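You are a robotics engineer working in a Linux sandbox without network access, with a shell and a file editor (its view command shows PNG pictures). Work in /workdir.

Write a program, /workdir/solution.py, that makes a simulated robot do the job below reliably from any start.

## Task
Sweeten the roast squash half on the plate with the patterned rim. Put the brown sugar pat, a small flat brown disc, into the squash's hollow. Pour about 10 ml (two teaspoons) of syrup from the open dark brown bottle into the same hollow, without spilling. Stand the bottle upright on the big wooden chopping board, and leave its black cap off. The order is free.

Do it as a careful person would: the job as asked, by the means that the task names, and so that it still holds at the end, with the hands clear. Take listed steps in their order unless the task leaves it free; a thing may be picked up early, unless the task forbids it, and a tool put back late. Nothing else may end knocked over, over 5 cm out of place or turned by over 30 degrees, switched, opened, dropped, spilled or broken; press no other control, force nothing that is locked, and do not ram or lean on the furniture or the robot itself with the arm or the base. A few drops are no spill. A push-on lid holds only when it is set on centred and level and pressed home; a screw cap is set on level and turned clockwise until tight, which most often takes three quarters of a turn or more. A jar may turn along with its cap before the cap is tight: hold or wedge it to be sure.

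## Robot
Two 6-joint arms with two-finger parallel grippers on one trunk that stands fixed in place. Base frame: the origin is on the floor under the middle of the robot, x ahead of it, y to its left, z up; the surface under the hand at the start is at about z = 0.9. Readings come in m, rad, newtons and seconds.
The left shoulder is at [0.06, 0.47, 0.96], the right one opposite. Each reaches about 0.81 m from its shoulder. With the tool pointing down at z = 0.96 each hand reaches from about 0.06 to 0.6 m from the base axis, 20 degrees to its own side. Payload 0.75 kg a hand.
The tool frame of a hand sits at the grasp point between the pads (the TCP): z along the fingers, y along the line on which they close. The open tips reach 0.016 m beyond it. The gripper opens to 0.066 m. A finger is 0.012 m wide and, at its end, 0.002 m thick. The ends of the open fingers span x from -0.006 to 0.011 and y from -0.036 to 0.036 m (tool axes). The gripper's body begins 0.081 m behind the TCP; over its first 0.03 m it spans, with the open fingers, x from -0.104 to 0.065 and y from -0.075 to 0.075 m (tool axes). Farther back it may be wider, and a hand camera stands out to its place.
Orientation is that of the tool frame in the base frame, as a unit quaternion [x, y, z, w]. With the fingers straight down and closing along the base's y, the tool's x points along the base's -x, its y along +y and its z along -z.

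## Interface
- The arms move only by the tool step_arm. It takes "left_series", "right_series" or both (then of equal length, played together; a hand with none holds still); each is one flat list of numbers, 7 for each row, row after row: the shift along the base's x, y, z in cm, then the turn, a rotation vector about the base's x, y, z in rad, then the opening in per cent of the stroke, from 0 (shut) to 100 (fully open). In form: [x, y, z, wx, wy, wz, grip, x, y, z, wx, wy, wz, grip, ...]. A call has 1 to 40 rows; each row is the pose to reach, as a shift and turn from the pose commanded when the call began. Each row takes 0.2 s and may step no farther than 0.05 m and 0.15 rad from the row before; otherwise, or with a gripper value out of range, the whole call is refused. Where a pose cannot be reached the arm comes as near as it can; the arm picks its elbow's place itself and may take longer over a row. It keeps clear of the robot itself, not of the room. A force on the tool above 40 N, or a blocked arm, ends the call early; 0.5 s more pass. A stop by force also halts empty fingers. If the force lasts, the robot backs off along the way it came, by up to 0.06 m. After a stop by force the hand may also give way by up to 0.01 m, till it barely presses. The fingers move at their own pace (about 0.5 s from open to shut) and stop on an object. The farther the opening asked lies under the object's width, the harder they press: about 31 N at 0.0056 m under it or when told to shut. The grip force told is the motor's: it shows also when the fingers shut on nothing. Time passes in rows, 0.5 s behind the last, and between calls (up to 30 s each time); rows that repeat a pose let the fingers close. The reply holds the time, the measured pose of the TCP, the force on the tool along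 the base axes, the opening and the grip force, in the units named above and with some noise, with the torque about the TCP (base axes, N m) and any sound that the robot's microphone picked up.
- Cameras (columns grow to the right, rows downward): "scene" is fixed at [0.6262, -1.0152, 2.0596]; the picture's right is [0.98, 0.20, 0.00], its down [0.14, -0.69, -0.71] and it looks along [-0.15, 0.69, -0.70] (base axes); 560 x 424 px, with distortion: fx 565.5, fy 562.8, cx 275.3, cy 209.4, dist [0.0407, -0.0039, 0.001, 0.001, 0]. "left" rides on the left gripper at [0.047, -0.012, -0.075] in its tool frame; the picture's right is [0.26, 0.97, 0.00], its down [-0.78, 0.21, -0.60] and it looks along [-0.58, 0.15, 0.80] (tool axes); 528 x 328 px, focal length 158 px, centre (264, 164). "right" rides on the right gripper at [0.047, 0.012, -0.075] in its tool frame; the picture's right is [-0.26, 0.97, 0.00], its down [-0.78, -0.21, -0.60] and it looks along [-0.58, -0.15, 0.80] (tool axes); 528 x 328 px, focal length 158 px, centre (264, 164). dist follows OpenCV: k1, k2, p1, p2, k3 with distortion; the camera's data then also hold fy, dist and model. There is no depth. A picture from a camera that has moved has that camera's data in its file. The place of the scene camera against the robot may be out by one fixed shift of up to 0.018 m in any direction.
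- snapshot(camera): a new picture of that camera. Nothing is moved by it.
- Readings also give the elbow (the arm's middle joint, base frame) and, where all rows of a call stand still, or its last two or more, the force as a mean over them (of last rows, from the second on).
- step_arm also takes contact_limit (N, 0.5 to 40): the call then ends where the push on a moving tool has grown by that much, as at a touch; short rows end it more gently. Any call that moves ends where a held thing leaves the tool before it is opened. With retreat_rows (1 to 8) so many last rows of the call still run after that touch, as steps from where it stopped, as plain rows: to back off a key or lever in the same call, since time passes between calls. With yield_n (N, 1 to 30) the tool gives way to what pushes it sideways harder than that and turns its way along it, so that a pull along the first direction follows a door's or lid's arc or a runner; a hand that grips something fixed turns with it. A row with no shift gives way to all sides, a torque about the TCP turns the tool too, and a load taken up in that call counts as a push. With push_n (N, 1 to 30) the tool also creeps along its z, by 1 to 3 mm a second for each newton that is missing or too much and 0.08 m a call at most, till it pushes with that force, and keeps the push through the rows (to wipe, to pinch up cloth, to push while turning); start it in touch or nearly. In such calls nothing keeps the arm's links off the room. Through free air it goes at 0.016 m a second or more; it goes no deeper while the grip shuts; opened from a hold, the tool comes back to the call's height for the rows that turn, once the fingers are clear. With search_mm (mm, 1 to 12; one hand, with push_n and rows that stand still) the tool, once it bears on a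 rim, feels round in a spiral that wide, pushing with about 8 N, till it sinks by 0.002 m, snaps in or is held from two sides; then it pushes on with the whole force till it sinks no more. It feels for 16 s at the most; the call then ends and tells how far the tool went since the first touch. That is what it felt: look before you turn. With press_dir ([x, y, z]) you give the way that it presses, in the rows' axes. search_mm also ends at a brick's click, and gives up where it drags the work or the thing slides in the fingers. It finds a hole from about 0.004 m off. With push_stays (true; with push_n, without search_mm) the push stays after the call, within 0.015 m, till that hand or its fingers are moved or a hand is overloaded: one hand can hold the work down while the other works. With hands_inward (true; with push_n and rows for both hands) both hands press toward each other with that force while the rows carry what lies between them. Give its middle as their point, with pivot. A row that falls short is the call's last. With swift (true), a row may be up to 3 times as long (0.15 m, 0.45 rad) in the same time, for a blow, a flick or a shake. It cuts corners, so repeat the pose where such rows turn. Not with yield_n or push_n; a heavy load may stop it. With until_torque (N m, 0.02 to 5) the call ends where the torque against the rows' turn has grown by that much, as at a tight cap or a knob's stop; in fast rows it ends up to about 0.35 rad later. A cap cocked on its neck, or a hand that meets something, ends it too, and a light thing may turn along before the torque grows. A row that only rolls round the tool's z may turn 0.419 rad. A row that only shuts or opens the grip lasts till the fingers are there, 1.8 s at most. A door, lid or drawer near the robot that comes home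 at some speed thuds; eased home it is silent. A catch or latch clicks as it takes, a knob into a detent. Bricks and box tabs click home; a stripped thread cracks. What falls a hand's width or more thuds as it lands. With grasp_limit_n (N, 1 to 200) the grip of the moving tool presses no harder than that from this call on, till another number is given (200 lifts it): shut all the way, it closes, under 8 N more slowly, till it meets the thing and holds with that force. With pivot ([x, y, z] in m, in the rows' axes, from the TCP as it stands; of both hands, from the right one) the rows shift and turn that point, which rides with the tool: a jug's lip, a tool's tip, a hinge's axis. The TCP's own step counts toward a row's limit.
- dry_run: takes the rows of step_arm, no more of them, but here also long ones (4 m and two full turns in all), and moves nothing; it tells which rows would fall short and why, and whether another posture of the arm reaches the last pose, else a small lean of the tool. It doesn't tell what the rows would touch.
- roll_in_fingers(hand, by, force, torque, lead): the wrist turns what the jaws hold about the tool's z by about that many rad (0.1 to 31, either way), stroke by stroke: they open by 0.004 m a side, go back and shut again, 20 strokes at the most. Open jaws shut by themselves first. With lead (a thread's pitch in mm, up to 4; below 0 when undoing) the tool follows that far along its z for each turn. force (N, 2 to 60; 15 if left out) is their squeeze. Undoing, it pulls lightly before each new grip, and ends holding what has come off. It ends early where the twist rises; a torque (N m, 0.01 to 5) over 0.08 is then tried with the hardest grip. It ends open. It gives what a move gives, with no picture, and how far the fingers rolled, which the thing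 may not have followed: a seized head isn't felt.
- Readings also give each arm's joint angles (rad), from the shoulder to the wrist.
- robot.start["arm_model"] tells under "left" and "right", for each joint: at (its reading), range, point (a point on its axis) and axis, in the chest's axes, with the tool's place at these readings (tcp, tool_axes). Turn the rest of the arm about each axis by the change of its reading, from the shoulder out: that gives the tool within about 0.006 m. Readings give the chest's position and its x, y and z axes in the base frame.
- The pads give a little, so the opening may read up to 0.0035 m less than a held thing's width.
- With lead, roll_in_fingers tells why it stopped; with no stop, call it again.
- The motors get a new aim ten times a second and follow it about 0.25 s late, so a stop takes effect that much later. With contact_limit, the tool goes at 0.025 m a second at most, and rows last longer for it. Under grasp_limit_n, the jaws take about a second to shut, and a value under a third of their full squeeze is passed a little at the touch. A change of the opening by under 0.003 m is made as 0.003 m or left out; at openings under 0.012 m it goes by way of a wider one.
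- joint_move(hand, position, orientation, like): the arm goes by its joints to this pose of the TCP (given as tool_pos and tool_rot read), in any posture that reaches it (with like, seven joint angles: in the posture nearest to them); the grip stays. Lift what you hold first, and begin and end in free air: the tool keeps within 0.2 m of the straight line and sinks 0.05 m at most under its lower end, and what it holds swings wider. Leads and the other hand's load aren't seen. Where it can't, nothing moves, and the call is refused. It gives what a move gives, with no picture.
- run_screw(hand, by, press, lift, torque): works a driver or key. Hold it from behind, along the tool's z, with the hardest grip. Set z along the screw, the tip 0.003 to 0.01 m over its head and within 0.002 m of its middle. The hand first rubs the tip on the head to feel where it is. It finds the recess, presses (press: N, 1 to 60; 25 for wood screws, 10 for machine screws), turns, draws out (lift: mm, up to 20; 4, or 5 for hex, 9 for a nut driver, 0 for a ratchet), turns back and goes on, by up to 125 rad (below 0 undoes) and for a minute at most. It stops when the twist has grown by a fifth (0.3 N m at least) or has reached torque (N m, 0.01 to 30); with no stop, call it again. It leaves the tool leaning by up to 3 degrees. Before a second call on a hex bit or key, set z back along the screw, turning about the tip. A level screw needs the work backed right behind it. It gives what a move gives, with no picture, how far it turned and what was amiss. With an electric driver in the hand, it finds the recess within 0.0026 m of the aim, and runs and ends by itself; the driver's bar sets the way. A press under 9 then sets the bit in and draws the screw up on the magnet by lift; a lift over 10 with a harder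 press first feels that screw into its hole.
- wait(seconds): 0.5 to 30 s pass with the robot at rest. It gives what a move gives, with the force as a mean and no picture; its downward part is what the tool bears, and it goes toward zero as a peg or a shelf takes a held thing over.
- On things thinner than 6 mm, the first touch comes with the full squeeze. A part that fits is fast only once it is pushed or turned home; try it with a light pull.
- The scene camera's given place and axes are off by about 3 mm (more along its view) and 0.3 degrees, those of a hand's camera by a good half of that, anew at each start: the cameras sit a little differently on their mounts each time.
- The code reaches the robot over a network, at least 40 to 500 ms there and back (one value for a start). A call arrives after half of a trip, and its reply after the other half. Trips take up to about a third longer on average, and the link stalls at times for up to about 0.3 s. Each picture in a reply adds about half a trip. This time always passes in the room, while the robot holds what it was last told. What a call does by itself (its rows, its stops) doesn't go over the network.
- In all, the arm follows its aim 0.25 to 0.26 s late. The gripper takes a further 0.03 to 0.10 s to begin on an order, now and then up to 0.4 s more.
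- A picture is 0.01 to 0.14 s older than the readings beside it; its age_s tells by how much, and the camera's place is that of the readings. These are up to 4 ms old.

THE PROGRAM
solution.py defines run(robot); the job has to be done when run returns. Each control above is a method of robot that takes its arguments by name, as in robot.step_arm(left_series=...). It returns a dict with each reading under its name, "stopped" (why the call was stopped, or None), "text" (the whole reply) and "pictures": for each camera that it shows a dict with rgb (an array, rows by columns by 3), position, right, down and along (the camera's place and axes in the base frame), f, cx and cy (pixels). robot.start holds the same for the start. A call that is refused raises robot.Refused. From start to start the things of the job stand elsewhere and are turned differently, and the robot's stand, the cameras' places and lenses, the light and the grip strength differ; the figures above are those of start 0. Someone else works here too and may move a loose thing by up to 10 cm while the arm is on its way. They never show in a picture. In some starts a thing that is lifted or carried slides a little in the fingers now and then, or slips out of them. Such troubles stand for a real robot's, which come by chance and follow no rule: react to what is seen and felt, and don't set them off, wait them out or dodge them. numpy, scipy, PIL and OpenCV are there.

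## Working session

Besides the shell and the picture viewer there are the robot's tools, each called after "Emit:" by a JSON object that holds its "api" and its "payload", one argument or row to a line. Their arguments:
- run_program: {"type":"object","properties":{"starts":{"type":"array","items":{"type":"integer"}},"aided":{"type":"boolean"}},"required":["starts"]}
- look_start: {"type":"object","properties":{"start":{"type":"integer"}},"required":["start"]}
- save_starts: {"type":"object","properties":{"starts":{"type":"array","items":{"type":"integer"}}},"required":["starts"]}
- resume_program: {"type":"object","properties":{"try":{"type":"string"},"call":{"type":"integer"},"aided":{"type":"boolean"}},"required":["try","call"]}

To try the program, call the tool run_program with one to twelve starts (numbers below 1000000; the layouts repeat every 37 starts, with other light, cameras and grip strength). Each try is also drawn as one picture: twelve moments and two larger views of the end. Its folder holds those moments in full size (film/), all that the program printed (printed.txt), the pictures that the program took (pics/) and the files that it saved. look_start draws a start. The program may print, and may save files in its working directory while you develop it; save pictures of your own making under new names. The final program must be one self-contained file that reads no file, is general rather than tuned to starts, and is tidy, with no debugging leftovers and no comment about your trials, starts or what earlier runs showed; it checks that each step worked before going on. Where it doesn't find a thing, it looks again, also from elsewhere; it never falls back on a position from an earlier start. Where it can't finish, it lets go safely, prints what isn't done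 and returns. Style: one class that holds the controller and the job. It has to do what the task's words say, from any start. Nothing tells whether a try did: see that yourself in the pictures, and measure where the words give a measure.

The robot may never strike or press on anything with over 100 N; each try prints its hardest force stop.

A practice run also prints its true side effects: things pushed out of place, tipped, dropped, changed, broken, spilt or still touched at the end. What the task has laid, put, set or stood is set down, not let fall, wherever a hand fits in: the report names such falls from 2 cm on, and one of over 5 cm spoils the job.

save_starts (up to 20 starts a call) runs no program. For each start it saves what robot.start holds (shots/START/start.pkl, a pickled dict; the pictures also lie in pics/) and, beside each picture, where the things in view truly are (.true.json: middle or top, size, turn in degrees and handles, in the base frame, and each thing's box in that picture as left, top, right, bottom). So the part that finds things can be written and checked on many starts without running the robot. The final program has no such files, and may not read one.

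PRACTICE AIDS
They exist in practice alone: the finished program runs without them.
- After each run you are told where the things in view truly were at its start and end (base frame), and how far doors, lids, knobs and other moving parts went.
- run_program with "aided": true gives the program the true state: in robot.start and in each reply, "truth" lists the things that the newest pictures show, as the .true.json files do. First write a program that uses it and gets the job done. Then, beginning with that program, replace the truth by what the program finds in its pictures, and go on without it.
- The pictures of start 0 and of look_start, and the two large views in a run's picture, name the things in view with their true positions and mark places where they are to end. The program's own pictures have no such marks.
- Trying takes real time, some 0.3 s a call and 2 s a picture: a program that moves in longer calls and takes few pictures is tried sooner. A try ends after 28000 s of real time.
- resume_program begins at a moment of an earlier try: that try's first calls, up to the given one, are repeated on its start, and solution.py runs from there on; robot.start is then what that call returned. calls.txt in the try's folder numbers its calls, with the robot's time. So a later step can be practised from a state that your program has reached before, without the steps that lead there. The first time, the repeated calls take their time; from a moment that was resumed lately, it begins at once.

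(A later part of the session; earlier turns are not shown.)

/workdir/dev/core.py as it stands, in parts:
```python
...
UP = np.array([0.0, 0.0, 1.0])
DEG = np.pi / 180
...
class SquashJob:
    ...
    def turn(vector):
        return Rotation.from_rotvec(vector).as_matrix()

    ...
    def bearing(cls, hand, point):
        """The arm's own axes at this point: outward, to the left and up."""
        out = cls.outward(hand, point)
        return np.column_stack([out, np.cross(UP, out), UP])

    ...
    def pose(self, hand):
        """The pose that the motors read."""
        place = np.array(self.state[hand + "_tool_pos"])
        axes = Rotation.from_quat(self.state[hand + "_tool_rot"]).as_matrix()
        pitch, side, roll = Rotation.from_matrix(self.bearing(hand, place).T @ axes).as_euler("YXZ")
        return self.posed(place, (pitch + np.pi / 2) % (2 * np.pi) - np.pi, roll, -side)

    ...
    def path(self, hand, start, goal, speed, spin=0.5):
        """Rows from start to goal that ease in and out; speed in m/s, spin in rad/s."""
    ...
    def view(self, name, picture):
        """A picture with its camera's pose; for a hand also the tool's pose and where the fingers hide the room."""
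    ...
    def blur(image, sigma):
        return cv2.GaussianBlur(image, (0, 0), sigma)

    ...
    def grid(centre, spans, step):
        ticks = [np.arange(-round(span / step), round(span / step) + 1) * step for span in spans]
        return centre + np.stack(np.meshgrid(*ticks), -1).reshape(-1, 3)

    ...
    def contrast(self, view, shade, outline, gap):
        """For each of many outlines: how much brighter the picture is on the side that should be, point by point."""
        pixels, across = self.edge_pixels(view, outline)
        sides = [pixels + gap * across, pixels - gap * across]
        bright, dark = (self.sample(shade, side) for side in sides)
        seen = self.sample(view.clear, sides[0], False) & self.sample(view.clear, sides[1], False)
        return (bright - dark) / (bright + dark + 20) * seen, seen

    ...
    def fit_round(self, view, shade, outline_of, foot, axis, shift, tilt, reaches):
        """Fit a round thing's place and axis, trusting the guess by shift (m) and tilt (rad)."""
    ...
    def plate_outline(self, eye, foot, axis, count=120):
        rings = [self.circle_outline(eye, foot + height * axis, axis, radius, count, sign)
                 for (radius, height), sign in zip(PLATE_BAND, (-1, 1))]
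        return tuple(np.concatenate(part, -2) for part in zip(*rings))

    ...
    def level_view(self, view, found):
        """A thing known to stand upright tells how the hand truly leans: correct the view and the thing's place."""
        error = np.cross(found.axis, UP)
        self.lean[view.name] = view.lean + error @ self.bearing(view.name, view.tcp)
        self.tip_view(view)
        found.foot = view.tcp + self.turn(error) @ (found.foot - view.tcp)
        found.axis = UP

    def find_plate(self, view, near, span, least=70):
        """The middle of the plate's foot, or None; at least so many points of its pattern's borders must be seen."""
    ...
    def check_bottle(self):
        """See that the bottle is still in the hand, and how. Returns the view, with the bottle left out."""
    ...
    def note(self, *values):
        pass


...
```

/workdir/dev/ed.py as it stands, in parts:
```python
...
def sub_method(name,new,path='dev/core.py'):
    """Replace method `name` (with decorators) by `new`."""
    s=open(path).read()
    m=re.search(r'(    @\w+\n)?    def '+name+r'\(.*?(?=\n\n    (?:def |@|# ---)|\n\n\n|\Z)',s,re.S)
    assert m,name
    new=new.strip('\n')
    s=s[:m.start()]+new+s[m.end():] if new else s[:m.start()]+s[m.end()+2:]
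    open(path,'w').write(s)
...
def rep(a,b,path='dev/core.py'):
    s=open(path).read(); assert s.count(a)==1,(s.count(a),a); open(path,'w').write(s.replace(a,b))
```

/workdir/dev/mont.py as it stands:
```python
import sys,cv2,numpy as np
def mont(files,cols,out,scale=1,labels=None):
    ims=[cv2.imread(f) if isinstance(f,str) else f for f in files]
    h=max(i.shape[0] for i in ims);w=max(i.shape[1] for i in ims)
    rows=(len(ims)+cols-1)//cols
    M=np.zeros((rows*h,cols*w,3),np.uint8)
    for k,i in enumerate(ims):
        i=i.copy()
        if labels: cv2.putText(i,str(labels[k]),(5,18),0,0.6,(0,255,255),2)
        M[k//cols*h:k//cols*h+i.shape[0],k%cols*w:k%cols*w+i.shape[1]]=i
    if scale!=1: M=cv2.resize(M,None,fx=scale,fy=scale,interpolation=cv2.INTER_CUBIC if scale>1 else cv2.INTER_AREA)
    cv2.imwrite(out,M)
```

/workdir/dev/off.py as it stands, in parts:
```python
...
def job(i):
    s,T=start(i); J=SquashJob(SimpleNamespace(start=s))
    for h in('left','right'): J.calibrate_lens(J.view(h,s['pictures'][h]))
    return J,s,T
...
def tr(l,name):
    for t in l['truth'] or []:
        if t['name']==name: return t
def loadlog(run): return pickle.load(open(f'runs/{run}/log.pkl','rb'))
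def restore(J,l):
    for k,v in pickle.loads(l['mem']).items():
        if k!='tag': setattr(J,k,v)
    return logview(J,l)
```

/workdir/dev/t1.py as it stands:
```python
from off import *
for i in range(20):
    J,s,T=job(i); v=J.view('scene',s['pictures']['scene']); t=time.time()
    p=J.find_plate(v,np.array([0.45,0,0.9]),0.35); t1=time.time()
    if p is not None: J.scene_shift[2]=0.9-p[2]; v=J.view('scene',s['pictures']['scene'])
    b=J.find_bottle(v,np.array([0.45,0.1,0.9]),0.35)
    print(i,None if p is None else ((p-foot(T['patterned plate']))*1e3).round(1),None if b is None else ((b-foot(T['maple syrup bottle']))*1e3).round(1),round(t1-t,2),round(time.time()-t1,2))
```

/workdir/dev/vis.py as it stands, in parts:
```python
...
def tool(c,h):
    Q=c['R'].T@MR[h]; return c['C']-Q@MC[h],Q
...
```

```bash
cd /workdir; sed -n 760,1060p dev/core.py; cat dev/dbg.py dev/off.py dev/mk.py dev/rp.py; cat /tmp/t1.py
```

```text
        self.note("patspot", spot.max() / np.percentile(green[distance < 0.02], 25))
        return spot.size > 0 and spot.max() > 1.3 * np.percentile(green[distance < 0.02], 25)

    def add_pat(self):
        if not self.holds("right"):
            if "right" in self.origin and self.shows_pat(self.watch_hollow()):
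                return
            self.park("right")
            pat = self.seek("right", "sugar pat", self.find_pat)
            self.find_squash()
            self.take_pat(pat)
        self.find_squash()
        self.lay_pat()
        if not self.shows_pat(self.watch_hollow()):
            raise Unfinished("the sugar pat does not show in the hollow")

    # ------------------------------------------------------------------ the bottle

    def upright_pose(self, point, axis):
        """The left hand's pose at this point for which an axis (tool frame) truly stands upright."""
        pose = self.posed(point, np.arctan2(-axis[2], -axis[0]))
        for _ in range(5):
            error = np.cross(self.true_axes("left", pose) @ axis, UP)
            out = self.outward("left", pose)
            pose[3] += error @ np.cross(UP, out)
            pose[4] += error @ out / np.cos(pose[3])
        return pose

    def standing_pose(self, foot):
        """The left hand's pose that holds the bottle upright with its foot at this point."""
        pose = self.upright_pose(foot, self.held.axis)
        return self.upright_pose(foot - self.true_axes("left", pose) @ self.held.foot, self.held.axis)

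    def facing_pose(self, foot, back, rise, pitch):
        """The left hand's pose this far behind and above its grasp of the standing bottle; the pitch in degrees."""
        point = foot - back * self.outward("left", foot) + (GRASP_HEIGHT + rise) * UP
        return self.upright_pose(point, np.array([-np.cos(pitch * DEG), 0, -np.sin(pitch * DEG)]))

    def take_bottle(self):
        """Close in on the bottle step by step, looking anew before each, and shut the fingers on its label."""
        foot = self.seek("left", "bottle", self.find_bottle)
        stages = ((0.14, 0.12, 50), (0.08, 0.025, 30), (0.04, 0, 28), (0.014, 0, 28), (-0.004, 0, 28))  # back, up, pitch
        stage = 0
        for _ in range(16):
            back, rise, pitch = stages[stage]
            back = min(back, np.linalg.norm((foot - SHOULDER["left"])[:2]) - 0.2)
            self.move("left", self.facing_pose(foot, back, rise, pitch), 0.12 if stage < 2 else 0.04,
                      within=0.002 if stage else 0.01)
            view = self.look("left")
            foot = self.find_bottle(view, foot, 0.12 if stage < 3 else 0.02)
            if foot is None:
                raise Unfinished("the bottle was lost from sight")
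            miss = view.tcp + back * self.outward("left", foot) - foot - (GRASP_HEIGHT + rise) * UP
            aside = abs(miss @ view.tool[:, 1])
            self.note("bottle", stage, foot, miss, aside, self.lean["left"] / DEG)
            if np.linalg.norm(miss) > 0.035 and stage:
                stage = 0
            elif aside < (0.03, 0.012, 0.004, 0.004, 0.004)[stage]:
                stage += 1
            if stage == len(stages):
                break
        else:
            raise Unfinished("the hand did not come to rest at the bottle")
        self.held = SimpleNamespace(foot=view.tool.T @ (foot - view.tcp) * [1, 0, 1], axis=view.tool.T @ UP)
        self.origin["left"] = foot
        self.set_grip("left", 0)
        if not self.holds("left"):
            raise Unfinished("the fingers missed the bottle")
        self.shift("left", 0, 0.05)
        self.check_bottle()

    def check_bottle(self):
        """See that the bottle is still in the hand, and how. Returns the view, with the bottle left out."""
        view = self.look("left")
        if not self.holds("left") or not self.find_held_bottle(view):
            raise Unfinished("the bottle slipped in the fingers")
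        foot, axis = view.tcp + view.tool @ self.held.foot, view.tool @ self.held.axis
        self.hide(view, np.concatenate([self.circle_outline(view.eye, foot + height * axis, axis, radius, 16, 1)[0]
                                        for height, radius in BOTTLE_PROFILE]), 6)
        return view

    def stand_bottle(self, place):
        """Carry the bottle there upright, near the shoulder first and then straight outward; set it down and back off."""
        for toward in (self.pose("left"), place):
            foot = SHOULDER["left"] * [1, 1, 0] + 0.38 * self.outward("left", toward) + CARRY_HEIGHT * UP
            self.move("left", self.standing_pose(foot), 0.12, within=0.012, tries=1)
        self.check_bottle()
        self.move("left", self.standing_pose(np.r_[place[:2], CARRY_HEIGHT]), 0.1, within=0.006)
        self.check_bottle()
        if not self.touch_down("left", self.standing_pose(place)):
            raise Unfinished("the bottle did not come to stand")
        self.nudge("left", self.posed(0.008 * UP))
        self.set_grip("left", STROKE)
        self.shift("left", 0.055, 0.025, 0.04)
        self.move("left", self.facing_pose(place, 0.12, 0.08, 45), 0.1, tries=0)
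        foot = self.find_bottle(self.look("left"), place, 0.05)
        self.note("stands", foot, place)
        self.park("left")
        if foot is None and self.find_bottle(self.look("scene"), place, 0.08) is None:
            print("Not done: the bottle is not seen to stand where it was put.")

    def put_bottle_away(self):
        self.fetch_bottle()
        self.park("right")
        board = self.map_board(self.survey)
        spot = self.board_spot(board, np.minimum(board.bare, self.map_board(self.look("scene")).bare + 0.02))
        if spot is None:
            spot = self.board_spot(board, board.bare)
        if spot is None:
            raise Unfinished("no free place was found on the board")
        self.stand_bottle(spot)

    def survey_board(self):
        """View the board from near the left shoulder, where whatever is in the hand's way also hides the wood."""
        for aside in (0, -0.12, 0.12):
            self.move("left", PARK["left"] + self.posed([0, aside, 0]), tries=0)
            self.survey = self.look("left")
            board = self.map_board(self.survey)
            if self.board_spot(board, board.bare) is not None:
                break

    def fetch_bottle(self):
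        """Unless the bottle is in the hand: survey the board while the camera's view is free, then take the bottle."""
        if not self.holds("left"):
            self.survey_board()
            self.take_bottle()
            self.tip_view(self.survey)

    # ------------------------------------------------------------------ pouring

    @staticmethod
    def lip(foot, axis):
        """Where the stream leaves a tilted bottle: under the mouth, a little back along the neck."""
        down = axis * axis[2] - UP
        return foot + (BOTTLE_HEIGHT - 0.005) * axis + NECK * down / max(np.linalg.norm(down), 0.1)

    def pour_pose(self, target, tilt, pitch=POUR_PITCH):
        """The left hand's pose with the bottle's lip over the target.

        For pouring the hand is all but level, so the bottle keeps its tilt even if it swivels between the pads. It is
        turned aside, which shortens the reach and keeps the wrist bent."""
        pose = self.posed(target + POUR_HEIGHT * UP, pitch, tilt, POUR_SIDE)
        for _ in range(8):
            pose[3] = self.steepest("left", pose[:3], pitch)
            axes = self.true_axes("left", pose)
            axis = axes @ self.held.axis
            pose[:2] = (target - self.lip(axes @ self.held.foot, axis))[:2]
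            pose[4] += 1.2 * (tilt - np.arccos(axis[2]))
        return pose

    def aim(self):
        """The hollow's place in the left arm's own readings, from what its camera sees of the plate past the bottle."""
        target, sightings = self.hollow, 0
        self.raise_bottle()
        for back, tilt, pitch in ((0.07, 42, 16), (0.05, 54, 4), (0.09, 44, 20), (0.07, 58, 4)):
            point = target - back * self.outward("left", target) + 0.01 * UP
            self.move("left", self.pour_pose(point, tilt * DEG, pitch * DEG), 0.1, tries=1)
            plate = self.find_plate(self.check_bottle(), target + self.plate - self.hollow, 0.03, 22)
            if plate is not None:
                target, sightings = plate + self.hollow - self.plate, sightings + 1
                self.note("aim", target - self.hollow, self.lean["left"] / DEG)
            if sightings == 2:
                break
        if not sightings:
            raise Unfinished("the bottle could not be aimed at the hollow")
        return target

    def follow_slide(self):
        """Take up how the bottle now sits in the hand, if it has slid by more than the camera's doubt."""
        before = self.held
        self.find_held_bottle(self.look("left"))
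        if np.linalg.norm(self.held.foot - before.foot + BOTTLE_HEIGHT * (self.held.axis - before.axis)) < 0.01:
            self.held = before

    def pour(self, target, dry):
        """Tip the bottle in short dips, each a little deeper, and measure the pool between them.

        Tilted slowly, syrup may dam up at the lip and then gush; a dip lets out a spoon's tip at a time. With nothing
        poured the pool would measure dry."""
        tilt = FIRST_TILT
        rest = self.pour_pose(target, tilt + DIP[0])
        self.move("left", rest, 0.05, 0.25, within=0.003)
        trim = self.command["left"] - rest
        while self.dose < DOSE - 0.7:
            if tilt > LAST_TILT:
                raise Unfinished("no more syrup comes out of the bottle")
            poses = [self.pour_pose(target, tilt + back) for back in DIP]
            if np.linalg.norm((poses[0] - rest)[:3]) > 0.015:
                self.move("left", poses[0], 0.05, 0.25, within=0.003)
            stopped = self.play("left", [pose + trim for pose in poses])
            rest = poses[-1]
            trim[:3] += 0.5 * self.miss("left", rest)[:3]
            gain = self.pool_volume(self.look("right")) - dry - self.dose
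            self.dose += gain
            self.note("pour", tilt / DEG, self.dose)
            if stopped or not self.holds("left"):
                raise Unfinished(stopped or "the bottle slipped out of the fingers")
            wanted = min(DOSE - 0.2 - self.dose, 2)
            tilt += DEG * np.clip((wanted - 0.67 * max(gain, 0)) / 1.2, -2, 2)
            self.follow_slide()
        self.dose = self.pool_volume(self.look("right")) - dry
        self.note("poured", self.dose)

    def raise_bottle(self):
        """Hold the bottle upright, high and near the shoulder; there the wrist is bent downward and free to turn aside."""
        foot = SHOULDER["left"] + 0.45 * self.outward("left", self.pose("left")) + 0.1 * UP
        self.move("left", self.standing_pose(foot), 0.1, tries=0)

    def right_bottle(self):
        """Turn the bottle upright, so that a last drop would still fall into the hollow."""
        pose = self.pose("left")
        axes = self.true_axes("left", pose)
        foot, axis = pose[:3] + axes @ self.held.foot, axes @ self.held.axis
        if np.arccos(axis[2]) > 50 * DEG:
            below = np.r_[self.lip(foot, axis)[:2], self.hollow[2] + 0.02]
            self.move("left", self.pour_pose(below, 45 * DEG, 20 * DEG), 0.05, 0.3, tries=0)
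        self.raise_bottle()

    def add_syrup(self):
        if self.dose > LEAST_DOSE:
            return
        self.fetch_bottle()
        dry = self.pool_volume(self.watch_hollow()) - self.dose
        self.pour(self.aim(), dry)
        self.park("right")
        self.right_bottle()
        if abs(self.dose - DOSE) > 3:
            print(f"Not done: the hollow got about {self.dose:.0f} ml of syrup instead of {DOSE:.0f} ml.")

    # ------------------------------------------------------------------ the job

    def park(self, hand):
        """Take a hand back, up and out of the way."""
        if np.linalg.norm((self.pose(hand) - PARK[hand])[:3]) > 0.03:
            if self.pose(hand)[2] < 1.04:
                self.shift(hand, 0.04 if hand == "right" else 0.1, 0.04, 0.1)
            pose = self.pose(hand)
            self.shift(hand, max(np.linalg.norm(pose[:2] - SHOULDER[hand][:2]) - 0.33, 0), max(1.13 - pose[2], 0), 0.15)
            self.move(hand, PARK[hand], 0.2, 0.6, tries=0)

    def recover(self):
        """After a mishap: the bottle upright if it is held, empty hands open and out of the way."""
        for hand in ("right", "left"):
            if not self.holds(hand):
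                self.set_grip(hand, STROKE if hand == "left" else max(self.state["right_gripper_width"], 0.03))
                self.park(hand)
                self.set_grip(hand, STROKE)
            elif hand == "left":
                self.right_bottle()
            else:
                self.shift(hand, 0, max(COUNTER + 0.09 - self.pose(hand)[2], 0))

    def put_pat_back(self):
        if self.holds("right"):
            self.move("right", self.origin["right"] + self.posed(0.045 * UP), 0.1)
            self.move("right", self.origin["right"] + self.posed(0.004 * UP), 0.04)
            self.set_grip("right", 0.042)
            self.recover()

    def finish(self):
        if self.holds("left"):
            self.stand_bottle(self.origin["left"])
        for hand in SHOULDER:
            self.park(hand)

    def get_ready(self):
        for hand in SHOULDER:
            self.calibrate_lens(self.view(hand, self.robot.start["pictures"][hand]))
            self.swing(hand, PARK[hand])

    def attempt(self, step, failure, tries):
        """Do a step, anew after each mishap; say so if it stays undone."""
        troubles = (Unfinished, self.robot.Refused)
        for _ in range(tries):
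            try:
                return step()
            except troubles as trouble:
                reason = trouble
                self.note("TROUBLE", step.__name__, [str(trouble)])
                with suppress(*troubles):
                    self.recover()
        print(f"Not done: {failure} ({reason}).")

    def do(self):
        self.attempt(self.get_ready, "the hands did not reach their starting places", 2)
        self.attempt(self.add_pat, "the sugar pat is not in the hollow", 5)
        self.attempt(self.put_pat_back, "the sugar pat is still in the hand", 2)
        self.attempt(self.add_syrup, "the syrup is not poured", 4)
        self.attempt(self.put_bottle_away, "the bottle does not stand on the board", 3)
        self.attempt(self.finish, "the hands are not clear", 2)

    def note(self, *values):
        pass


def run(robot):
    SquashJob(robot).do()


import pickle, sys
np.set_printoptions(suppress=True, precision=4, linewidth=220)
class Counted:
    def __init__(s, robot): s._r=robot; s.calls=0; s.f=open('moves.txt','w'); s.start=robot.start; s.Refused=robot.Refused; s.t=0; s.truth=None
    def __getattr__(s, n):
        f=getattr(s._r,n)
        def g(**k):
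            s.calls+=1; r=f(**k); s.t=r.get('t',s.t); s.truth=r.get('truth')
            if n!='snapshot':
                h='left' if 'left_series' in k or k.get('hand')=='left' else 'right'
                print(s.calls,round(s.t,1),n,h[0],sys._getframe(2).f_code.co_name,len(k.get(h+'_series',[]))//7,np.round(r[h+'_tool_pos'],3),r[h+'_force'],np.round(np.delete(r[h+'_joint angles'],2),2),r[h+'_gripper_width'],'' if 'contact_limit' in k else r['stopped'] or '',file=s.f,flush=True)
            return r
        return g
class Debug(SquashJob):
    MUTE=('spot',)
    def __init__(s, robot):
        s.log=[]; s.tag=''; s.notes=open('notes.txt','w')
        super().__init__(Counted(robot))
    def note(s,*v):
        if v[0] in s.MUTE: return
        print(f"[{s.robot.t:.1f} c{s.robot.calls} p{len(s.log)-1}]",*[round(float(x),4) if isinstance(x,(float,np.floating)) else x[:30] if isinstance(x,str) else x for x in v],file=s.notes,flush=True)
    def truth(s,n):
        for t in s.robot.truth or s.state.get('truth') or []:
            if t['name']==n: return t
    def view(s,name,picture):
        f=sys._getframe(2 if sys._getframe(1).f_code.co_name=='look' else 1).f_code.co_name
        s.log.append(dict(tag=f"{len(s.log)}{s.tag or f}",cam=name,pic=picture,call=s.robot.calls,t=s.robot.t,last={k:v for k,v in s.state.items() if k not in('pictures','text','arm_model')},truth=s.robot.truth or s.state.get('truth'),
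            mem=pickle.dumps({k:v for k,v in vars(s).items() if k not in('robot','state','log','notes') and not hasattr(v,'rgb') and not callable(v)})))
        return super().view(name,picture)
    def recall(s):
        vars(s).update(pickle.loads(MEM)); s.tag=''
    def save(s): pickle.dump(s.log,open('log.pkl','wb'))
import sys,pickle,json,os,time; sys.path.insert(0,'dev')
from types import SimpleNamespace
import numpy as np, cv2
from mont import mont
from vis import draw
import core
from core import *
np.set_printoptions(suppress=True,linewidth=200)
def start(i):
    s=pickle.load(open(f'shots/{i}/start.pkl','rb')); T={}
    for c in ['scene','left','right']:
        for t in json.load(open(f'shots/{i}/pics/000_{c}.true.json'))['things']: T[t['name']]=t
    return s,T
def job(i):
    s,T=start(i); J=SquashJob(SimpleNamespace(start=s))
    for h in('left','right'): J.calibrate_lens(J.view(h,s['pictures'][h]))
    return J,s,T
def foot(t): return np.r_[t['centre'][:2],t['foot_top_z'][0]]
def logview(J,l):
    J.state=l['last']; return J.view(l['cam'],l['pic'])
def crop(im,uv,k,w=200):
    c=((uv.max(0)+uv.min(0))/2*k).astype(int); p=cv2.copyMakeBorder(im,w,w,w,w,0); c=np.clip(c,0,[im.shape[1],im.shape[0]]); return p[c[1]:c[1]+2*w,c[0]:c[0]+2*w]
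def pr(*a): print('    ',*[x if isinstance(x,str) else np.round(x,4) for x in a])
def tr(l,name):
    for t in l['truth'] or []:
        if t['name']==name: return t
def loadlog(run): return pickle.load(open(f'runs/{run}/log.pkl','rb'))
def restore(J,l):
    for k,v in pickle.loads(l['mem']).items():
        if k!='tag': setattr(J,k,v)
    return logview(J,l)
import sys,pickle
src=open('dev/core.py').read().split('\ndef run(robot)')[0]+open('dev/dbg.py').read()
if len(sys.argv)>2:
    l=pickle.load(open(f'runs/{sys.argv[2]}/log.pkl','rb'))[int(sys.argv[3])]; src+=f"\nMEM={l['mem']!r}\n"; print('call',l.get('call'),l['tag'])
src+=open(f'dev/{sys.argv[1]}.py').read(); compile(src,'s','exec'); open('solution.py','w').write(src)
"""Short report of debug runs: rp.py RUN [v]"""
from off import *
import glob,re
def lipof(t):
    h=np.radians(t['yaw']); return h
for d in sorted(glob.glob(f'runs/{sys.argv[1]}_start*'),key=lambda d:int(d.split('start')[1])):
    N=open(d+'/notes.txt').read().splitlines(); print('==',d,open(d+'/printed.txt').read().strip()[:600])
    g=lambda k:[l.split('] ',1)[1][len(k)+1:] for l in N if l.split('] ',1)[1].startswith(k+' ')]
    P=[tuple(map(float,x.split())) for x in g('pour')]
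    print('  pour',' '.join(f'{a:.1f}:{b:.1f}' for a,b in P if b>0.45),'| noise',np.round([min([b for a,b in P] or [0])],2),'=>',g('poured'))
    print('  shut',g('shut'),'patspot',g('patspot'),'spot',g('boardspot')[-1:],'stands',g('stands'))
    for l in N:
        if 'TROUBLE' in l: print('  ',l)
    L=pickle.load(open(d+'/log.pkl','rb')); J=SquashJob.__new__(SquashJob)
    ps=[l for l in L if l['tag'].endswith('pour') and tr(l,'maple syrup bottle')]
    if ps:
        l=ps[-1]; t=tr(l,'maple syrup bottle'); restore(J,l); p=J.pose('left'); a=J.true_axes('left',p)@J.held.axis
        lip=np.array(t['centre'])+0.075*a; h=[x for x in l['truth'] if x['name'].startswith('squash')][0]; h=h.get('top') or h.get('centre') or h
        print('  lip-hollow',np.round((lip-np.array(h))*1000),'tilt',t['tilt'],round(np.degrees(np.arccos(a[2])),1),'lean',np.round(J.lean['left']/DEG,1),'aim',[re.sub(r'\s+',' ',x.split(']')[0]) for x in g('aim')])
    D=g('down'); print('  down',len(D),re.sub(r'\s+',' ',D[-1]) if D else '')
    P=[(l['tag'],np.round((np.array(t['centre'])-h[0]['top'])*1000).astype(int).tolist(),t.get('tilt')) for l in L for t,h in [(tr(l,'brown sugar pat'),[x for x in l['truth'] or [] if x['name']=='squash'])] if t and h and ('lay_pat' in l['tag'] or 'watch_h' in l['tag'])]
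    print('  pat',[p[1:] for p in P[1:6]],'held',g('heldpat'),'straddle',len(g('straddle')))
    M=open(d+'/moves.txt').read().splitlines(); F=[(np.linalg.norm(eval(re.search(r'\[[-\d., ]+,[-\d., ]+\]',m).group(0))),m.split()[0]+m.split()[3]) for m in M]
    print('  maxforce',[(int(f),c) for f,c in sorted(F)[-2:]],'stops',[m.split()[0]+' '+m.split('stopped')[1][:70] for m in M if 'stopped' in m and 'touch' not in m and 'contact' not in m and not m.rstrip().endswith('hand):')][:4])
import sys; sys.path.insert(0,'dev')
from off import *
J,s,T=job(17); ims=[];lab=[]
for r,ids in (('040_start17',(33,34,35,36)),('036_start14',None)):
    L=loadlog(r)
    if ids is None: ids=[k for k,l in enumerate(L) if 'check_bottle' in l['tag']][1:3]
    for i in ids:
        v=restore(J,L[i]); J.look=lambda n:v; v=J.check_bottle()
        im=(255*(v.rgb[...,::-1]/255)**.7*(0.55+0.45*v.clear[...,None])).astype(np.uint8).copy()
        for p in J.project(v,J.plate_outline(v.eye,J.plate,UP)[0]): cv2.circle(im,tuple(np.clip(p,-99,999).astype(int)),1,(0,255,0),-1)
        ims.append(im); lab.append(L[i]['tag'])
mont(ims,3,'dev/m0.png',labels=lab)
```

```bash
cd /workdir; ls runs; grep -v "down\|straddle" runs/040_start17/notes.txt | cut -c1-170 | sed -n 1,70p
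```

```text
002_start0
003_start0
003_start1
004_start0
005_start0
006_start0
007_start0
008_start0
009_start0
009_start2
010_start0
010_start2
011_start13
011_start3
012_start13
012_start3
013_start13
014_start13
015_start0
015_start5
016_start0
017_start0
018_start0
019_start0
020_start0
021_start0
022_start0
023_start0
024_start0
025_start0
026_start0
027_start0
028_start0
029_start12
029_start13
029_start19
029_start3
029_start5
030_start12
030_start19
030_start3
031_start19
032_start19
033_start1
033_start2
033_start4
033_start6
033_start7
033_start8
034_start1
034_start2
034_start4
034_start7
035_start1
035_start10
035_start2
035_start4
035_start7
035_start9
036_start10
036_start11
036_start14
036_start15
036_start16
036_start9
037_start16
038_start16
039_start16
040_start10
040_start15
040_start16
040_start17
040_start18
[4.1 c4 p3] plate scene [0.412  0.0038 0.8982] 0.9208 221
[9.7 c6 p4] plate right [ 0.4091 -0.0068  0.8981] 0.9818 162
[9.7 c6 p4] hollow [ 0.4165 -0.0078  0.925 ] 0.8542 41 -0.0005 41 48
[15.1 c9 p5] pat 0 [ 0.3194 -0.3162  0.9   ] 0.0024
[16.4 c11 p6] pat 1 [ 0.3198 -0.3171  0.9   ] 0.001
[19.9 c16 p7] pat 2 [ 0.3201 -0.3182  0.9   ] 0.0011
[41.0 c45 p18] shut 0.0167 5.9
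[46.5 c48 p19] heldpat 0.0014 0.0003 0.9286 13
[50.1 c51 p20] plate right [ 0.4091 -0.003   0.9027] 0.9211 70
[50.1 c51 p20] hollow [ 0.4094 -0.0046  0.9267] 1.0 20 -0.001 27 27
[50.1 c51 p20] lay [ 0.4094 -0.0046  0.9217] [-0.0071  0.0032  0.0017]
[65.0 c62 p22] plate right [ 0.4174 -0.0091  0.9003] 0.9828 171
[65.0 c62 p22] hollow [ 0.4185 -0.008   0.9251] 0.8333 40 0.001 39 48
[65.0 c62 p22] patspot 1.9253
[66.2 c64 p23] boardspot [0.708 0.534 0.938] 0.068 0.1399 0.6512
[71.0 c68 p25] bottle 0 [0.4268 0.2657 0.9007] [0.0019 0.0024 0.0008] 0.0029 [-1.6744  4.0466  0.    ]
[74.2 c71 p26] bottle 1 [0.418  0.2462 0.911 ] [ 0.0078  0.0152 -0.0117] 0.0168 [-0.4139  1.906   0.    ]
[77.2 c75 p27] bottle 1 [0.4235 0.2538 0.9103] [-0.0046 -0.0067 -0.0008] 0.0081 [-1.2415  1.7366  0.    ]
[81.4 c79 p28] bottle 2 [0.4208 0.2541 0.9099] [ 0.0022 -0.0008 -0.0011] 0.0005 [-0.6257  3.8167  0.    ]
[83.1 c81 p29] bottle 3 [0.4199 0.2549 0.9106] [ 0.0011  0.0004 -0.0007] 0.0009 [-0.2372  4.2656  0.    ]
[85.2 c83 p30] bottle 4 [0.419  0.2549 0.9113] [ 0.0021 -0.0001 -0.0015] 0.0009 [-0.1421  4.6334  0.    ]
[90.0 c87 p31] held 0.625 45 [ 0.0456 -0.0003  0.0185] [-0.8706  0.0045 -0.492 ]
[90.0 c88 p32] plate right [ 0.4183 -0.0088  0.9009] 0.9591 164
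[90.0 c88 p32] hollow [ 0.4186 -0.0081  0.925 ] 0.875 42 0.001 37 46
[98.5 c92 p33] held 0.6623 51 [0.0487 0.0016 0.015 ] [-0.8997  0.0068 -0.4364]
[98.5 c92 p33] plate left [ 0.4233 -0.0286  0.899 ] 0.1176 10
[102.1 c95 p34] held 0.6579 50 [0.0476 0.0006 0.0163] [-0.8895  0.0112 -0.4567]
[102.1 c95 p34] plate left [0.4311 0.0053 0.8976] 0.1803 11
[106.0 c98 p35] held 0.6494 50 [0.0481 0.0008 0.0158] [-0.8941  0.0135 -0.4477]
[106.0 c98 p35] plate left [ 0.4278 -0.0473  0.9036] 0.2 12
[110.2 c101 p36] held 0.6364 49 [0.048  0.0002 0.0157] [-0.893   0.0138 -0.4497]
[110.2 c101 p36] plate left [0.4259 0.0111 0.8983] 0.1525 9
[110.2 c101 p36] TROUBLE add_syrup ['the bottle could not be aimed at the hollow']
[133.6 c111 p37] plate right [ 0.4179 -0.0082  0.9011] 0.9708 166
[133.6 c111 p37] hollow [ 0.418  -0.0077  0.9249] 0.8542 41 0.0011 40 48
[138.8 c115 p38] held 0.7013 54 [0.0483 0.0016 0.0158] [-0.894  0.003 -0.448]
[138.8 c115 p38] plate left [ 0.4249 -0.0219  0.8949] 0.1685 15
[142.3 c118 p39] held 0.68 51 [0.0481 0.0001 0.0161] [-0.8907  0.0143 -0.4544]
[142.3 c118 p39] plate left [ 0.4284 -0.0133  0.893 ] 0.1613 10
[146.0 c121 p40] held 0.6234 48 [0.0498 0.0006 0.0141] [-0.9046  0.0161 -0.4258]
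[146.0 c121 p40] plate left [ 0.4149 -0.0377  0.9021] 0.193 11
[150.0 c124 p41] held 0.6267 47 [0.0489 0.0003 0.0151] [-0.8975  0.0078 -0.4408]
[150.0 c124 p41] plate left [0.4339 0.0126 0.8976] 0.15 9
[150.0 c124 p41] TROUBLE add_syrup ['the bottle could not be aimed at the hollow']
[173.3 c134 p42] plate right [ 0.418  -0.0083  0.9009] 0.9767 168
[173.3 c134 p42] hollow [ 0.4183 -0.0077  0.9249] 0.8542 41 0.001 37 48
[178.5 c138 p43] held 0.7143 55 [0.0487 0.0016 0.0159] [-0.8934  0.0028 -0.4493]
[178.5 c138 p43] plate left [ 0.4214 -0.0239  0.9002] 0.0795 7
[182.0 c141 p44] held 0.6447 49 [0.0485 0.0001 0.0161] [-0.8913  0.0158 -0.4531]
[182.0 c141 p44] plate left [0.432  0.0019 0.898 ] 0.1311 8
[185.8 c144 p45] held 0.6364 49 [0.0491 0.0005 0.0155] [-0.8967  0.0136 -0.4423]
[185.8 c144 p45] plate left [ 0.4217 -0.038   0.9002] 0.1452 9
[189.7 c147 p46] held 0.6533 49 [0.0491 0.001  0.0153] [-0.8963  0.0013 -0.4434]
[189.7 c147 p46] plate left [0.4318 0.0183 0.9006] 0.15 9
[189.7 c147 p46] TROUBLE add_syrup ['the bottle could not be aimed at the hollow']
[213.1 c157 p47] plate right [ 0.418  -0.0087  0.9008] 0.9883 169
[213.1 c157 p47] hollow [ 0.4183 -0.0081  0.9249] 0.8542 41 0.001 39 48
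[218.4 c161 p48] held 0.6974 53 [0.0492 0.0017 0.0157] [-0.8947  0.0001 -0.4467]
[218.4 c161 p48] plate left [ 0.4157 -0.0204  0.8979] 0.1279 11
[221.0 c163 p49] held 0.7237 55 [0.0491 0.0012 0.0158] [-0.8931  0.0021 -0.4498]
[221.0 c163 p49] plate left [0.4285 0.0028 0.8985] 0.1587 10
[224.2 c166 p50] held 0.6316 48 [0.0495 0.001  0.0155] [-0.897   0.0102 -0.4418]
[224.2 c166 p50] plate left [ 0.4157 -0.0301  0.9058] 0.1875 9
[228.2 c169 p51] held 0.6533 49 [0.0495 0.001  0.0153] [-0.8966  0.0002 -0.4427]
[228.2 c169 p51] plate left [0.4309 0.0133 0.8986] 0.1148 7
[228.2 c169 p51] TROUBLE add_syrup ['the bottle could not be aimed at the hollow']
[245.7 c178 p52] boardspot [0.696 0.542 0.938] 0.104 0.1767 0.6401
[252.4 c181 p53] held 0.6143 43 [0.0483 0.0023 0.0169] [-0.8814 -0.0241 -0.4716]
[261.2 c187 p54] held 0.6197 44 [0.0477 0.     0.0177] [-0.876  -0.0007 -0.4822]
[282.6 c206 p55] stands [0.6983 0.5478 0.9423] [0.696 0.542 0.938]
```

```bash
cd /workdir; python3 /tmp/t1.py
```

```text
(no output)
```

View /workdir/dev/m0.png

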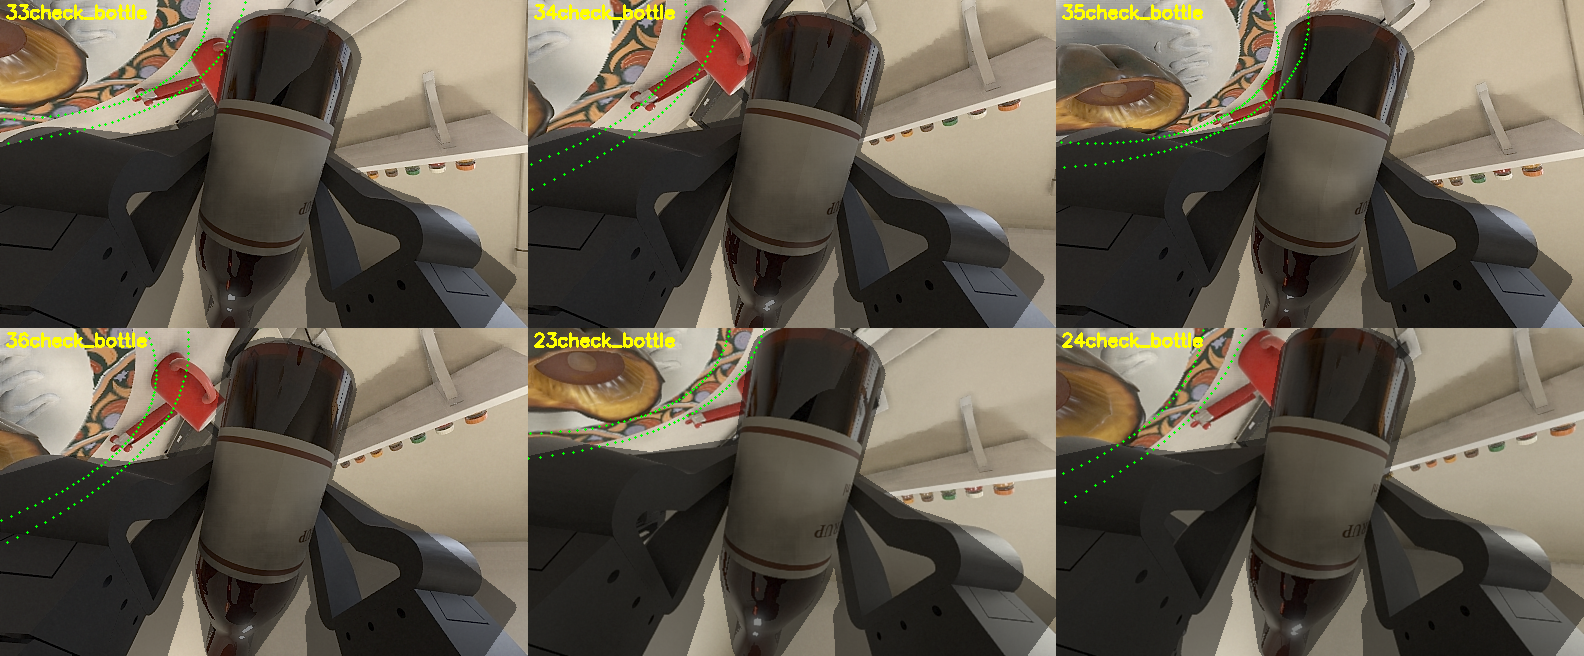

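```bash
cd /workdir; cat > /tmp/t2.py <<'E'
import sys; sys.path.insert(0,'dev')
from off import *
import glob,copy
J,s,T=job(17)
def wide(J,v,near):
    shade=v.rgb.min(2); scale=v.focal[0]/np.linalg.norm(near-v.eye); b=J.blur(shade,0.004*scale)
    cands=[]
    B=J.bearing('left',v.tcp)
    for a in np.arange(-6,7,3):
      for p in np.arange(-12,13,3):
        R=J.turn(B@np.array([a,p,0])*DEG)
        feet=v.tcp+(J.grid(near,(0.024,0.024,0),0.008)-v.tcp)@R.T; ax=R@UP
        sc,seen=J.contrast(v,b,J.plate_outline(v.eye,feet,ax,72),0.009*scale)
        sc=np.minimum(sc,0.25).sum(1); k=np.argmax(sc); cands.append((sc[k],feet[k],ax,a,p))
    cands.sort(key=lambda c:-c[0])
    fits=[(J.fit_round(v,shade,J.plate_outline,c[1],c[2],0.015,0.03,(10,7,4,3,2)),c) for c in cands[:5]]
    return max(fits,key=lambda f:f[0].hits)
for d in sys.argv[1:]:
    L=loadlog(d)
    ids=[k for k,l in enumerate(L) if 'check_bottle' in l['tag']]
    for i in ids[1:5]:
        v=restore(J,L[i]); J.look=lambda n:v; v=J.check_bottle()
        if J.pose('left')[4]<0.4: continue
        t0=time.time(); f,c=wide(J,v,J.plate)
        lean0=J.lean['left'].copy(); sh,h=f.share,f.hits; raw=f.foot-J.plate; J.level_view(v,f)
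        tb=tr(L[i],'maple syrup bottle'); tt=tb and tb.get('tilt'); a=v.tool@J.held.axis
        print(d,i,'share',round(sh,2),h,'grid',c[3:],'raw',np.round(raw*1000),'off',np.round((f.foot-J.plate)*1000),'lean',np.round(lean0/DEG,1),'->',np.round(J.lean['left']/DEG,1),'tilt',tt,round(np.degrees(np.arccos(a[2])),1),round(time.time()-t0,2))
E
python3 /tmp/t2.py 040_start17 040_start15 040_start10 040_start16 040_start18 036_start14 036_start9 036_start11
```

```text
040_start17 33 share 0.91 69 grid (np.int64(0), np.int64(9)) raw [-49.  11.  -6.] off [-38.  -1.  -3.] lean [-0.1  4.6  0. ] -> [-0.4 -1.4  0. ] tilt 44 42.4 0.74
040_start17 34 share 0.9 44 grid (np.int64(0), np.int64(12)) raw [-50.  16.  -0.] off [-34.  -1.  -1.] lean [-0.1  4.6  0. ] -> [-0.5 -4.2  0. ] tilt 57 56.4 0.79
040_start17 35 share 0.94 74 grid (np.int64(0), np.int64(9)) raw [-48.   6.  -5.] off [-36.  -6.   1.] lean [-0.1  4.6  0. ] -> [ 0.1 -1.8  0. ] tilt 45 44.0 0.77
040_start17 36 share 0.96 48 grid (np.int64(3), np.int64(12)) raw [-51.  13.  -4.] off [-35.  -5.  -1.] lean [-0.1  4.6  0. ] -> [-0.9 -4.1  0. ] tilt 61 59.4 0.77
040_start15 27 share 0.81 64 grid (np.int64(0), np.int64(3)) raw [-34.  -5.   2.] off [-30. -10.   4.] lean [-3.2  2.8  0. ] -> [-3.  -0.1  0. ] tilt 42 41.8 0.7
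040_start15 28 share 0.87 45 grid (np.int64(0), np.int64(6)) raw [-33.  -4.   4.] off [-28. -12.   5.] lean [-2.8  0.7  0. ] -> [-3. -3.  0.] tilt 55 54.7 0.91
040_start10 24 share 0.86 73 grid (np.int64(3), np.int64(0)) raw [-5. -1. -4.] off [-9.  0. -3.] lean [-2.  -1.1  0. ] -> [-3.   0.2  0. ] tilt 41 40.8 0.84
040_start10 25 share 0.85 46 grid (np.int64(0), np.int64(3)) raw [-16.  -2.   3.] off [-15.  -4.   3.] lean [-2.7  0.3  0. ] -> [-2.8 -0.7  0. ] tilt 54 55.7 0.7
040_start16 27 share 0.82 61 grid (np.int64(0), np.int64(9)) raw [-21.   4.  -8.] off [-12.  -4.  -5.] lean [1.3 2.5 0. ] -> [ 1.8 -1.8  0. ] tilt 43 42.5 0.92
040_start16 28 share 0.86 43 grid (np.int64(3), np.int64(6)) raw [-18.   5.  -5.] off [-15.  -3.  -2.] lean [ 2.3 -0.1  0. ] -> [ 1.  -3.4  0. ] tilt 55 55.5 0.97
040_start18 22 share 0.89 67 grid (np.int64(0), np.int64(6)) raw [-12.   3.  -4.] off [-9. -1. -3.] lean [2.9 2.3 0. ] -> [3.2 0.5 0. ] tilt 43 42.8 0.88
040_start18 23 share 0.9 44 grid (np.int64(3), np.int64(3)) raw [-12.   6.  -4.] off [-11.  -0.  -2.] lean [3.5 1.2 0. ] -> [ 2.4 -1.   0. ] tilt 55 53.6 0.85
036_start14 23 share 0.88 74 grid (np.int64(-3), np.int64(6)) raw [  0. -16.  -8.] off [  4. -19.  -7.] lean [-2.4  0.8  0. ] -> [-2.2 -0.8  0. ] tilt 42 41.7 0.78
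036_start14 24 share 0.86 43 grid (np.int64(3), np.int64(3)) raw [ -4. -16.  -4.] off [ -1. -21.  -2.] lean [-2.2 -0.1  0. ] -> [-2.9 -2.1  0. ] tilt 55 55.1 0.85
036_start9 23 share 0.87 78 grid (np.int64(-3), np.int64(3)) raw [ 2. -9. -0.] off [-1. -8. -0.] lean [-0.5 -0.5  0. ] -> [-1.2  0.6  0. ] tilt 41 40.7 0.76
036_start9 24 share 0.88 51 grid (np.int64(-3), np.int64(3)) raw [-12.  -6.   9.] off [-8. -7.  8.] lean [-1.5  0.8  0. ] -> [-0.7 -0.4  0. ] tilt 55 55.3 0.94
036_start11 22 share 0.89 65 grid (np.int64(-3), np.int64(6)) raw [-4.  4. -2.] off [-3.  2. -1.] lean [-4.1 -0.6  0. ] -> [-4.2 -1.3  0. ] tilt 40 40.7 0.9
036_start11 23 share 0.94 46 grid (np.int64(0), np.int64(3)) raw [-11.   3.   4.] off [-11.   1.   5.] lean [-4.8 -0.9  0. ] -> [-5.4 -1.7  0. ] tilt 54 53.8 0.79
```

```bash
cd /workdir; for r in 035 036 040; do python3 dev/rp.py $r | grep "==\|lip-hollow" | cut -c1-200; done
```

```text
== runs/035_start1 
== runs/035_start2 
== runs/035_start4 
== runs/035_start7 
== runs/035_start9 
== runs/035_start10 
== runs/036_start9 
  lip-hollow [ -0.  -1. 143.] tilt 77 76.2 lean [-1.3  1.3  0. ] aim ['[-0.0045 -0.0049 0.0006', '[-0.0104 -0.0074 0.0035']
== runs/036_start10 Not done: the hollow got about 17 ml of syrup instead of 10 ml.
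  lip-hollow [ -2.  -6. 130.] tilt 83 83.8 lean [-2.7  0.6  0. ] aim ['[-0.0081 0.0018 -0.004 ', '[-0.0143 -0.0022 -0.0006']
== runs/036_start11 
  lip-hollow [ -1.   2. 138.] tilt 79 79.2 lean [-5. -1.  0.] aim ['[-0.0086 0.006 0.0006', '[-0.0096 0.004 0.0026']
== runs/036_start14 
  lip-hollow [  1.   2. 141.] tilt 78 78.0 lean [-2.1 -0.2  0. ] aim ['[ 0. -0.0137 -0.0075', '[ 0.0031 -0.0167 -0.0097']
== runs/036_start15 
  lip-hollow [ -4.   7. 142.] tilt 78 78.2 lean [-2.6 -0.5  0. ] aim ['[-0.0294 -0.008 0.0004', '[-0.0246 -0.0087 -0.0029']
== runs/036_start16 Not done: the hollow got about 23 ml of syrup instead of 10 ml.
  lip-hollow [ -1.   1. 136.] tilt 83 82.8 lean [ 2.4 -1.4  0. ] aim ['[-0.0125 0.0054 -0.0094', '[-0.0079 0.0042 -0.0108']
== runs/040_start10 
  lip-hollow [ -4.  -2. 141.] tilt 82 83.2 lean [-2.6  0.7  0. ] aim ['[-0.0079 0.0019 -0.0038', '[-0.013 -0.0017 -0.0019']
== runs/040_start15 
  lip-hollow [ -4.   8. 143.] tilt 80 79.9 lean [-2.6 -1.   0. ] aim ['[-0.0294 -0.0078 0.0009', '[-0.0254 -0.0082 -0.0015']
== runs/040_start16 
  lip-hollow [ -3.   3. 144.] tilt 80 81.4 lean [ 2.1 -1.5  0. ] aim ['[-0.0128 0.0046 -0.0097', '[-0.01 0.0032 -0.0092']
== runs/040_start17 Not done: the syrup is not poured (the bottle could not be aimed at the hollow).
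== runs/040_start18 
  lip-hollow [ -1.   6. 143.] tilt 81 80.5 lean [3.6 0.  0. ] aim ['[-0.0086 0.0038 -0.0052', '[-0.0049 0.0058 -0.007 ']
```

```bash
cd /workdir; cat dev/ed.py; cp dev/core.py dev/core_v5.py; cat > /tmp/e1.py <<'E'
import sys; sys.path.insert(0,'dev')
from ed import *
sub_method('find_plate','''    def find_plate(self, view, near, span, least=70, slant=0.0):
        """The middle of the plate's foot, or None; at least so many points of its pattern's borders must be seen.

        The camera may lean by slant more than is known."""
        shade = view.rgb.min(2)
        scale = view.focal[0] / np.linalg.norm(near - view.eye)
        soft, guesses = self.blur(shade, 0.004 * scale), []
        for turn in self.turn(self.grid(np.zeros(3), (slant, slant, 0), 4 * DEG)):
            feet = view.eye + (self.grid(near, (span, span, 0), 0.008) - view.eye) @ turn.T
            score, _ = self.contrast(view, soft, self.plate_outline(view.eye, feet, turn @ UP, 72), 0.009 * scale)
            score = np.minimum(score, 0.25).sum(1)
            guesses.append((score.max(), feet[np.argmax(score)], turn @ UP))
        guesses.sort(key=lambda guess: -guess[0])
        doubt = (0.012, 0.005, (5, 3, 2, 2)) if view.name == "scene" else (0.015, 0.01 + least / 1200, (14, 10, 7, 4, 3, 2))
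        found = max((self.fit_round(view, shade, self.plate_outline, foot, axis, *doubt) for _, foot, axis in guesses[:5]),
                    key=lambda fit: fit.hits)
        self.note("plate", view.name, found.foot, found.share, found.hits)
        if found.share < 0.6 or found.hits < least:
            return None
        if view.name != "scene":
            self.level_view(view, found)
        return found.foot
''')
rep('target + self.plate - self.hollow, 0.03, 22)','target + self.plate - self.hollow, 0.04, 22, 12 * DEG)')
E
python3 /tmp/e1.py; cat > /tmp/t2.py <<'E'
import sys; sys.path.insert(0,'dev')
from off import *
import glob
J,s,T=job(17); N=[]
J.note=lambda *a:N.append(a)
for d in sys.argv[1:]:
    L=loadlog(d)
    ids=[k for k,l in enumerate(L) if 'check_bottle' in l['tag']]
    for i in ids[1:5]:
        v=restore(J,L[i]); J.look=lambda n:v; v=J.check_bottle()
        if J.pose('left')[4]<0.4: continue
        t0=time.time(); lean0=J.lean['left'].copy(); f=J.find_plate(v,J.plate,0.04,22,12*DEG)
        tb=tr(L[i],'maple syrup bottle'); tt=tb and tb.get('tilt'); a=v.tool@J.held.axis
        print(d,i,'share',round(N[-1][3],2),N[-1][4],'off',None if f is None else np.round((f-J.plate)*1000),'lean',np.round(lean0/DEG,1),'->',np.round(J.lean['left']/DEG,1),'tilt',tt,round(np.degrees(np.arccos(a[2])),1),round(time.time()-t0,2))
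E
python3 /tmp/t2.py 040_start17 040_start15 040_start10 040_start16 040_start18 036_start14 036_start9 036_start11 034_start1 034_start2 034_start4 034_start7 033_start6 033_start8
```

```text
import re
def sub_method(name,new,path='dev/core.py'):
    """Replace method `name` (with decorators) by `new`."""
    s=open(path).read()
    m=re.search(r'(    @\w+\n)?    def '+name+r'\(.*?(?=\n\n    (?:def |@|# ---)|\n\n\n|\Z)',s,re.S)
    assert m,name
    new=new.strip('\n')
    s=s[:m.start()]+new+s[m.end():] if new else s[:m.start()]+s[m.end()+2:]
    open(path,'w').write(s)
def add_after(name,new,path='dev/core.py'):
    s=open(path).read()
    m=re.search(r'(    @\w+\n)?    def '+name+r'\(.*?(?=\n\n    (?:def |@|# ---)|\n\n\n|\Z)',s,re.S)
    assert m,name
    open(path,'w').write(s[:m.end()]+'\n\n'+new.strip('\n')+s[m.end():])
def rep(a,b,path='dev/core.py'):
    s=open(path).read(); assert s.count(a)==1,(s.count(a),a); open(path,'w').write(s.replace(a,b))
040_start17 33 share 0.93 69 off [-37.   1.  -6.] lean [-0.1  4.6  0. ] -> [-0.1 -0.9  0. ] tilt 44 42.6 1.08
040_start17 34 share 0.85 44 off [-36.  -5.  -6.] lean [-0.1  4.6  0. ] -> [-1.  -2.5  0. ] tilt 57 55.3 1.27
040_start17 35 share 0.94 74 off [-34.  -6.   0.] lean [-0.1  4.6  0. ] -> [ 0.3 -1.8  0. ] tilt 45 44.2 1.15
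040_start17 36 share 0.92 48 off [-35.  -5.  -8.] lean [-0.1  4.6  0. ] -> [-1.  -2.2  0. ] tilt 61 58.8 1.15
040_start15 27 share 0.84 66 off [-30. -13.   4.] lean [-3.2  2.8  0. ] -> [-3.2 -0.3  0. ] tilt 42 41.6 1.21
040_start15 28 share 0.81 44 off [-32. -18.   3.] lean [-2.8  0.7  0. ] -> [-3.8 -2.3  0. ] tilt 55 53.7 1.24
040_start10 24 share 0.86 73 off [-8.  2. -4.] lean [-2.  -1.1  0. ] -> [-2.7  0.3  0. ] tilt 41 41.0 1.15
040_start10 25 share 0.77 43 off [-16.  -9.   3.] lean [-2.7  0.3  0. ] -> [-3.3 -0.7  0. ] tilt 54 55.2 1.11
040_start16 27 share 0.82 61 off [-9. -4. -8.] lean [1.3 2.5 0. ] -> [ 2.3 -1.4  0. ] tilt 43 42.9 1.19
040_start16 28 share 0.85 41 off [-10.   3.  -4.] lean [ 2.3 -0.1  0. ] -> [ 2.2 -3.1  0. ] tilt 55 56.4 1.26
040_start18 22 share 0.87 65 off [-8. -2. -4.] lean [2.9 2.3 0. ] -> [3.2 0.5 0. ] tilt 43 42.8 1.27
040_start18 23 share 0.88 43 off [-5.  5. -3.] lean [3.5 1.2 0. ] -> [ 3.6 -1.1  0. ] tilt 55 54.8 1.07
036_start14 23 share 0.91 77 off [  1. -21.  -6.] lean [-2.4  0.8  0. ] -> [-2.8 -0.7  0. ] tilt 42 41.1 1.36
036_start14 24 share 0.84 42 off [ -1. -24.  -3.] lean [-2.2 -0.1  0. ] -> [-3.1 -1.8  0. ] tilt 55 54.8 1.16
036_start9 23 share 0.86 76 off [-6. -3.  1.] lean [-0.5 -0.5  0. ] -> [-1.6  1.   0. ] tilt 41 40.2 1.56
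036_start9 24 share 0.86 51 off [-8. -7.  8.] lean [-1.5  0.8  0. ] -> [-0.6 -0.4  0. ] tilt 55 55.4 1.26
036_start11 22 share 0.89 65 off [-10.  -0.   1.] lean [-4.1 -0.6  0. ] -> [-5.4 -1.2  0. ] tilt 40 39.5 1.12
036_start11 23 share 0.88 45 off [-13.  -4.   5.] lean [-4.8 -0.9  0. ] -> [-6.  -1.7  0. ] tilt 54 53.3 1.25
033_start6 22 share 0.84 59 off [-17.  -4.  -6.] lean [0.3 3.5 0. ] -> [ 1.5 -1.7  0. ] tilt 44 44.0 1.18
033_start6 23 share 0.81 38 off [-21.  -8.  -7.] lean [0.3 3.5 0. ] -> [-0.5 -2.7  0. ] tilt 56 55.2 1.19
033_start6 24 share 0.87 60 off [-17.  -7.  -5.] lean [0.3 3.5 0. ] -> [ 1.2 -0.9  0. ] tilt 46 44.2 1.23
033_start6 25 share 0.64 34 off [-21. -19.  -8.] lean [1.2 1.3 0. ] -> [-1.3 -3.2  0. ] tilt 61 59.6 0.98
033_start8 24 share 0.84 67 off [21. 15. -7.] lean [ 6.1 -1.4  0. ] -> [5.6 1.3 0. ] tilt 40 38.9 1.03
033_start8 25 share 0.88 45 off [16. 20.  2.] lean [5.9 1.6 0. ] -> [6.3 0.9 0. ] tilt 55 55.6 1.33
```

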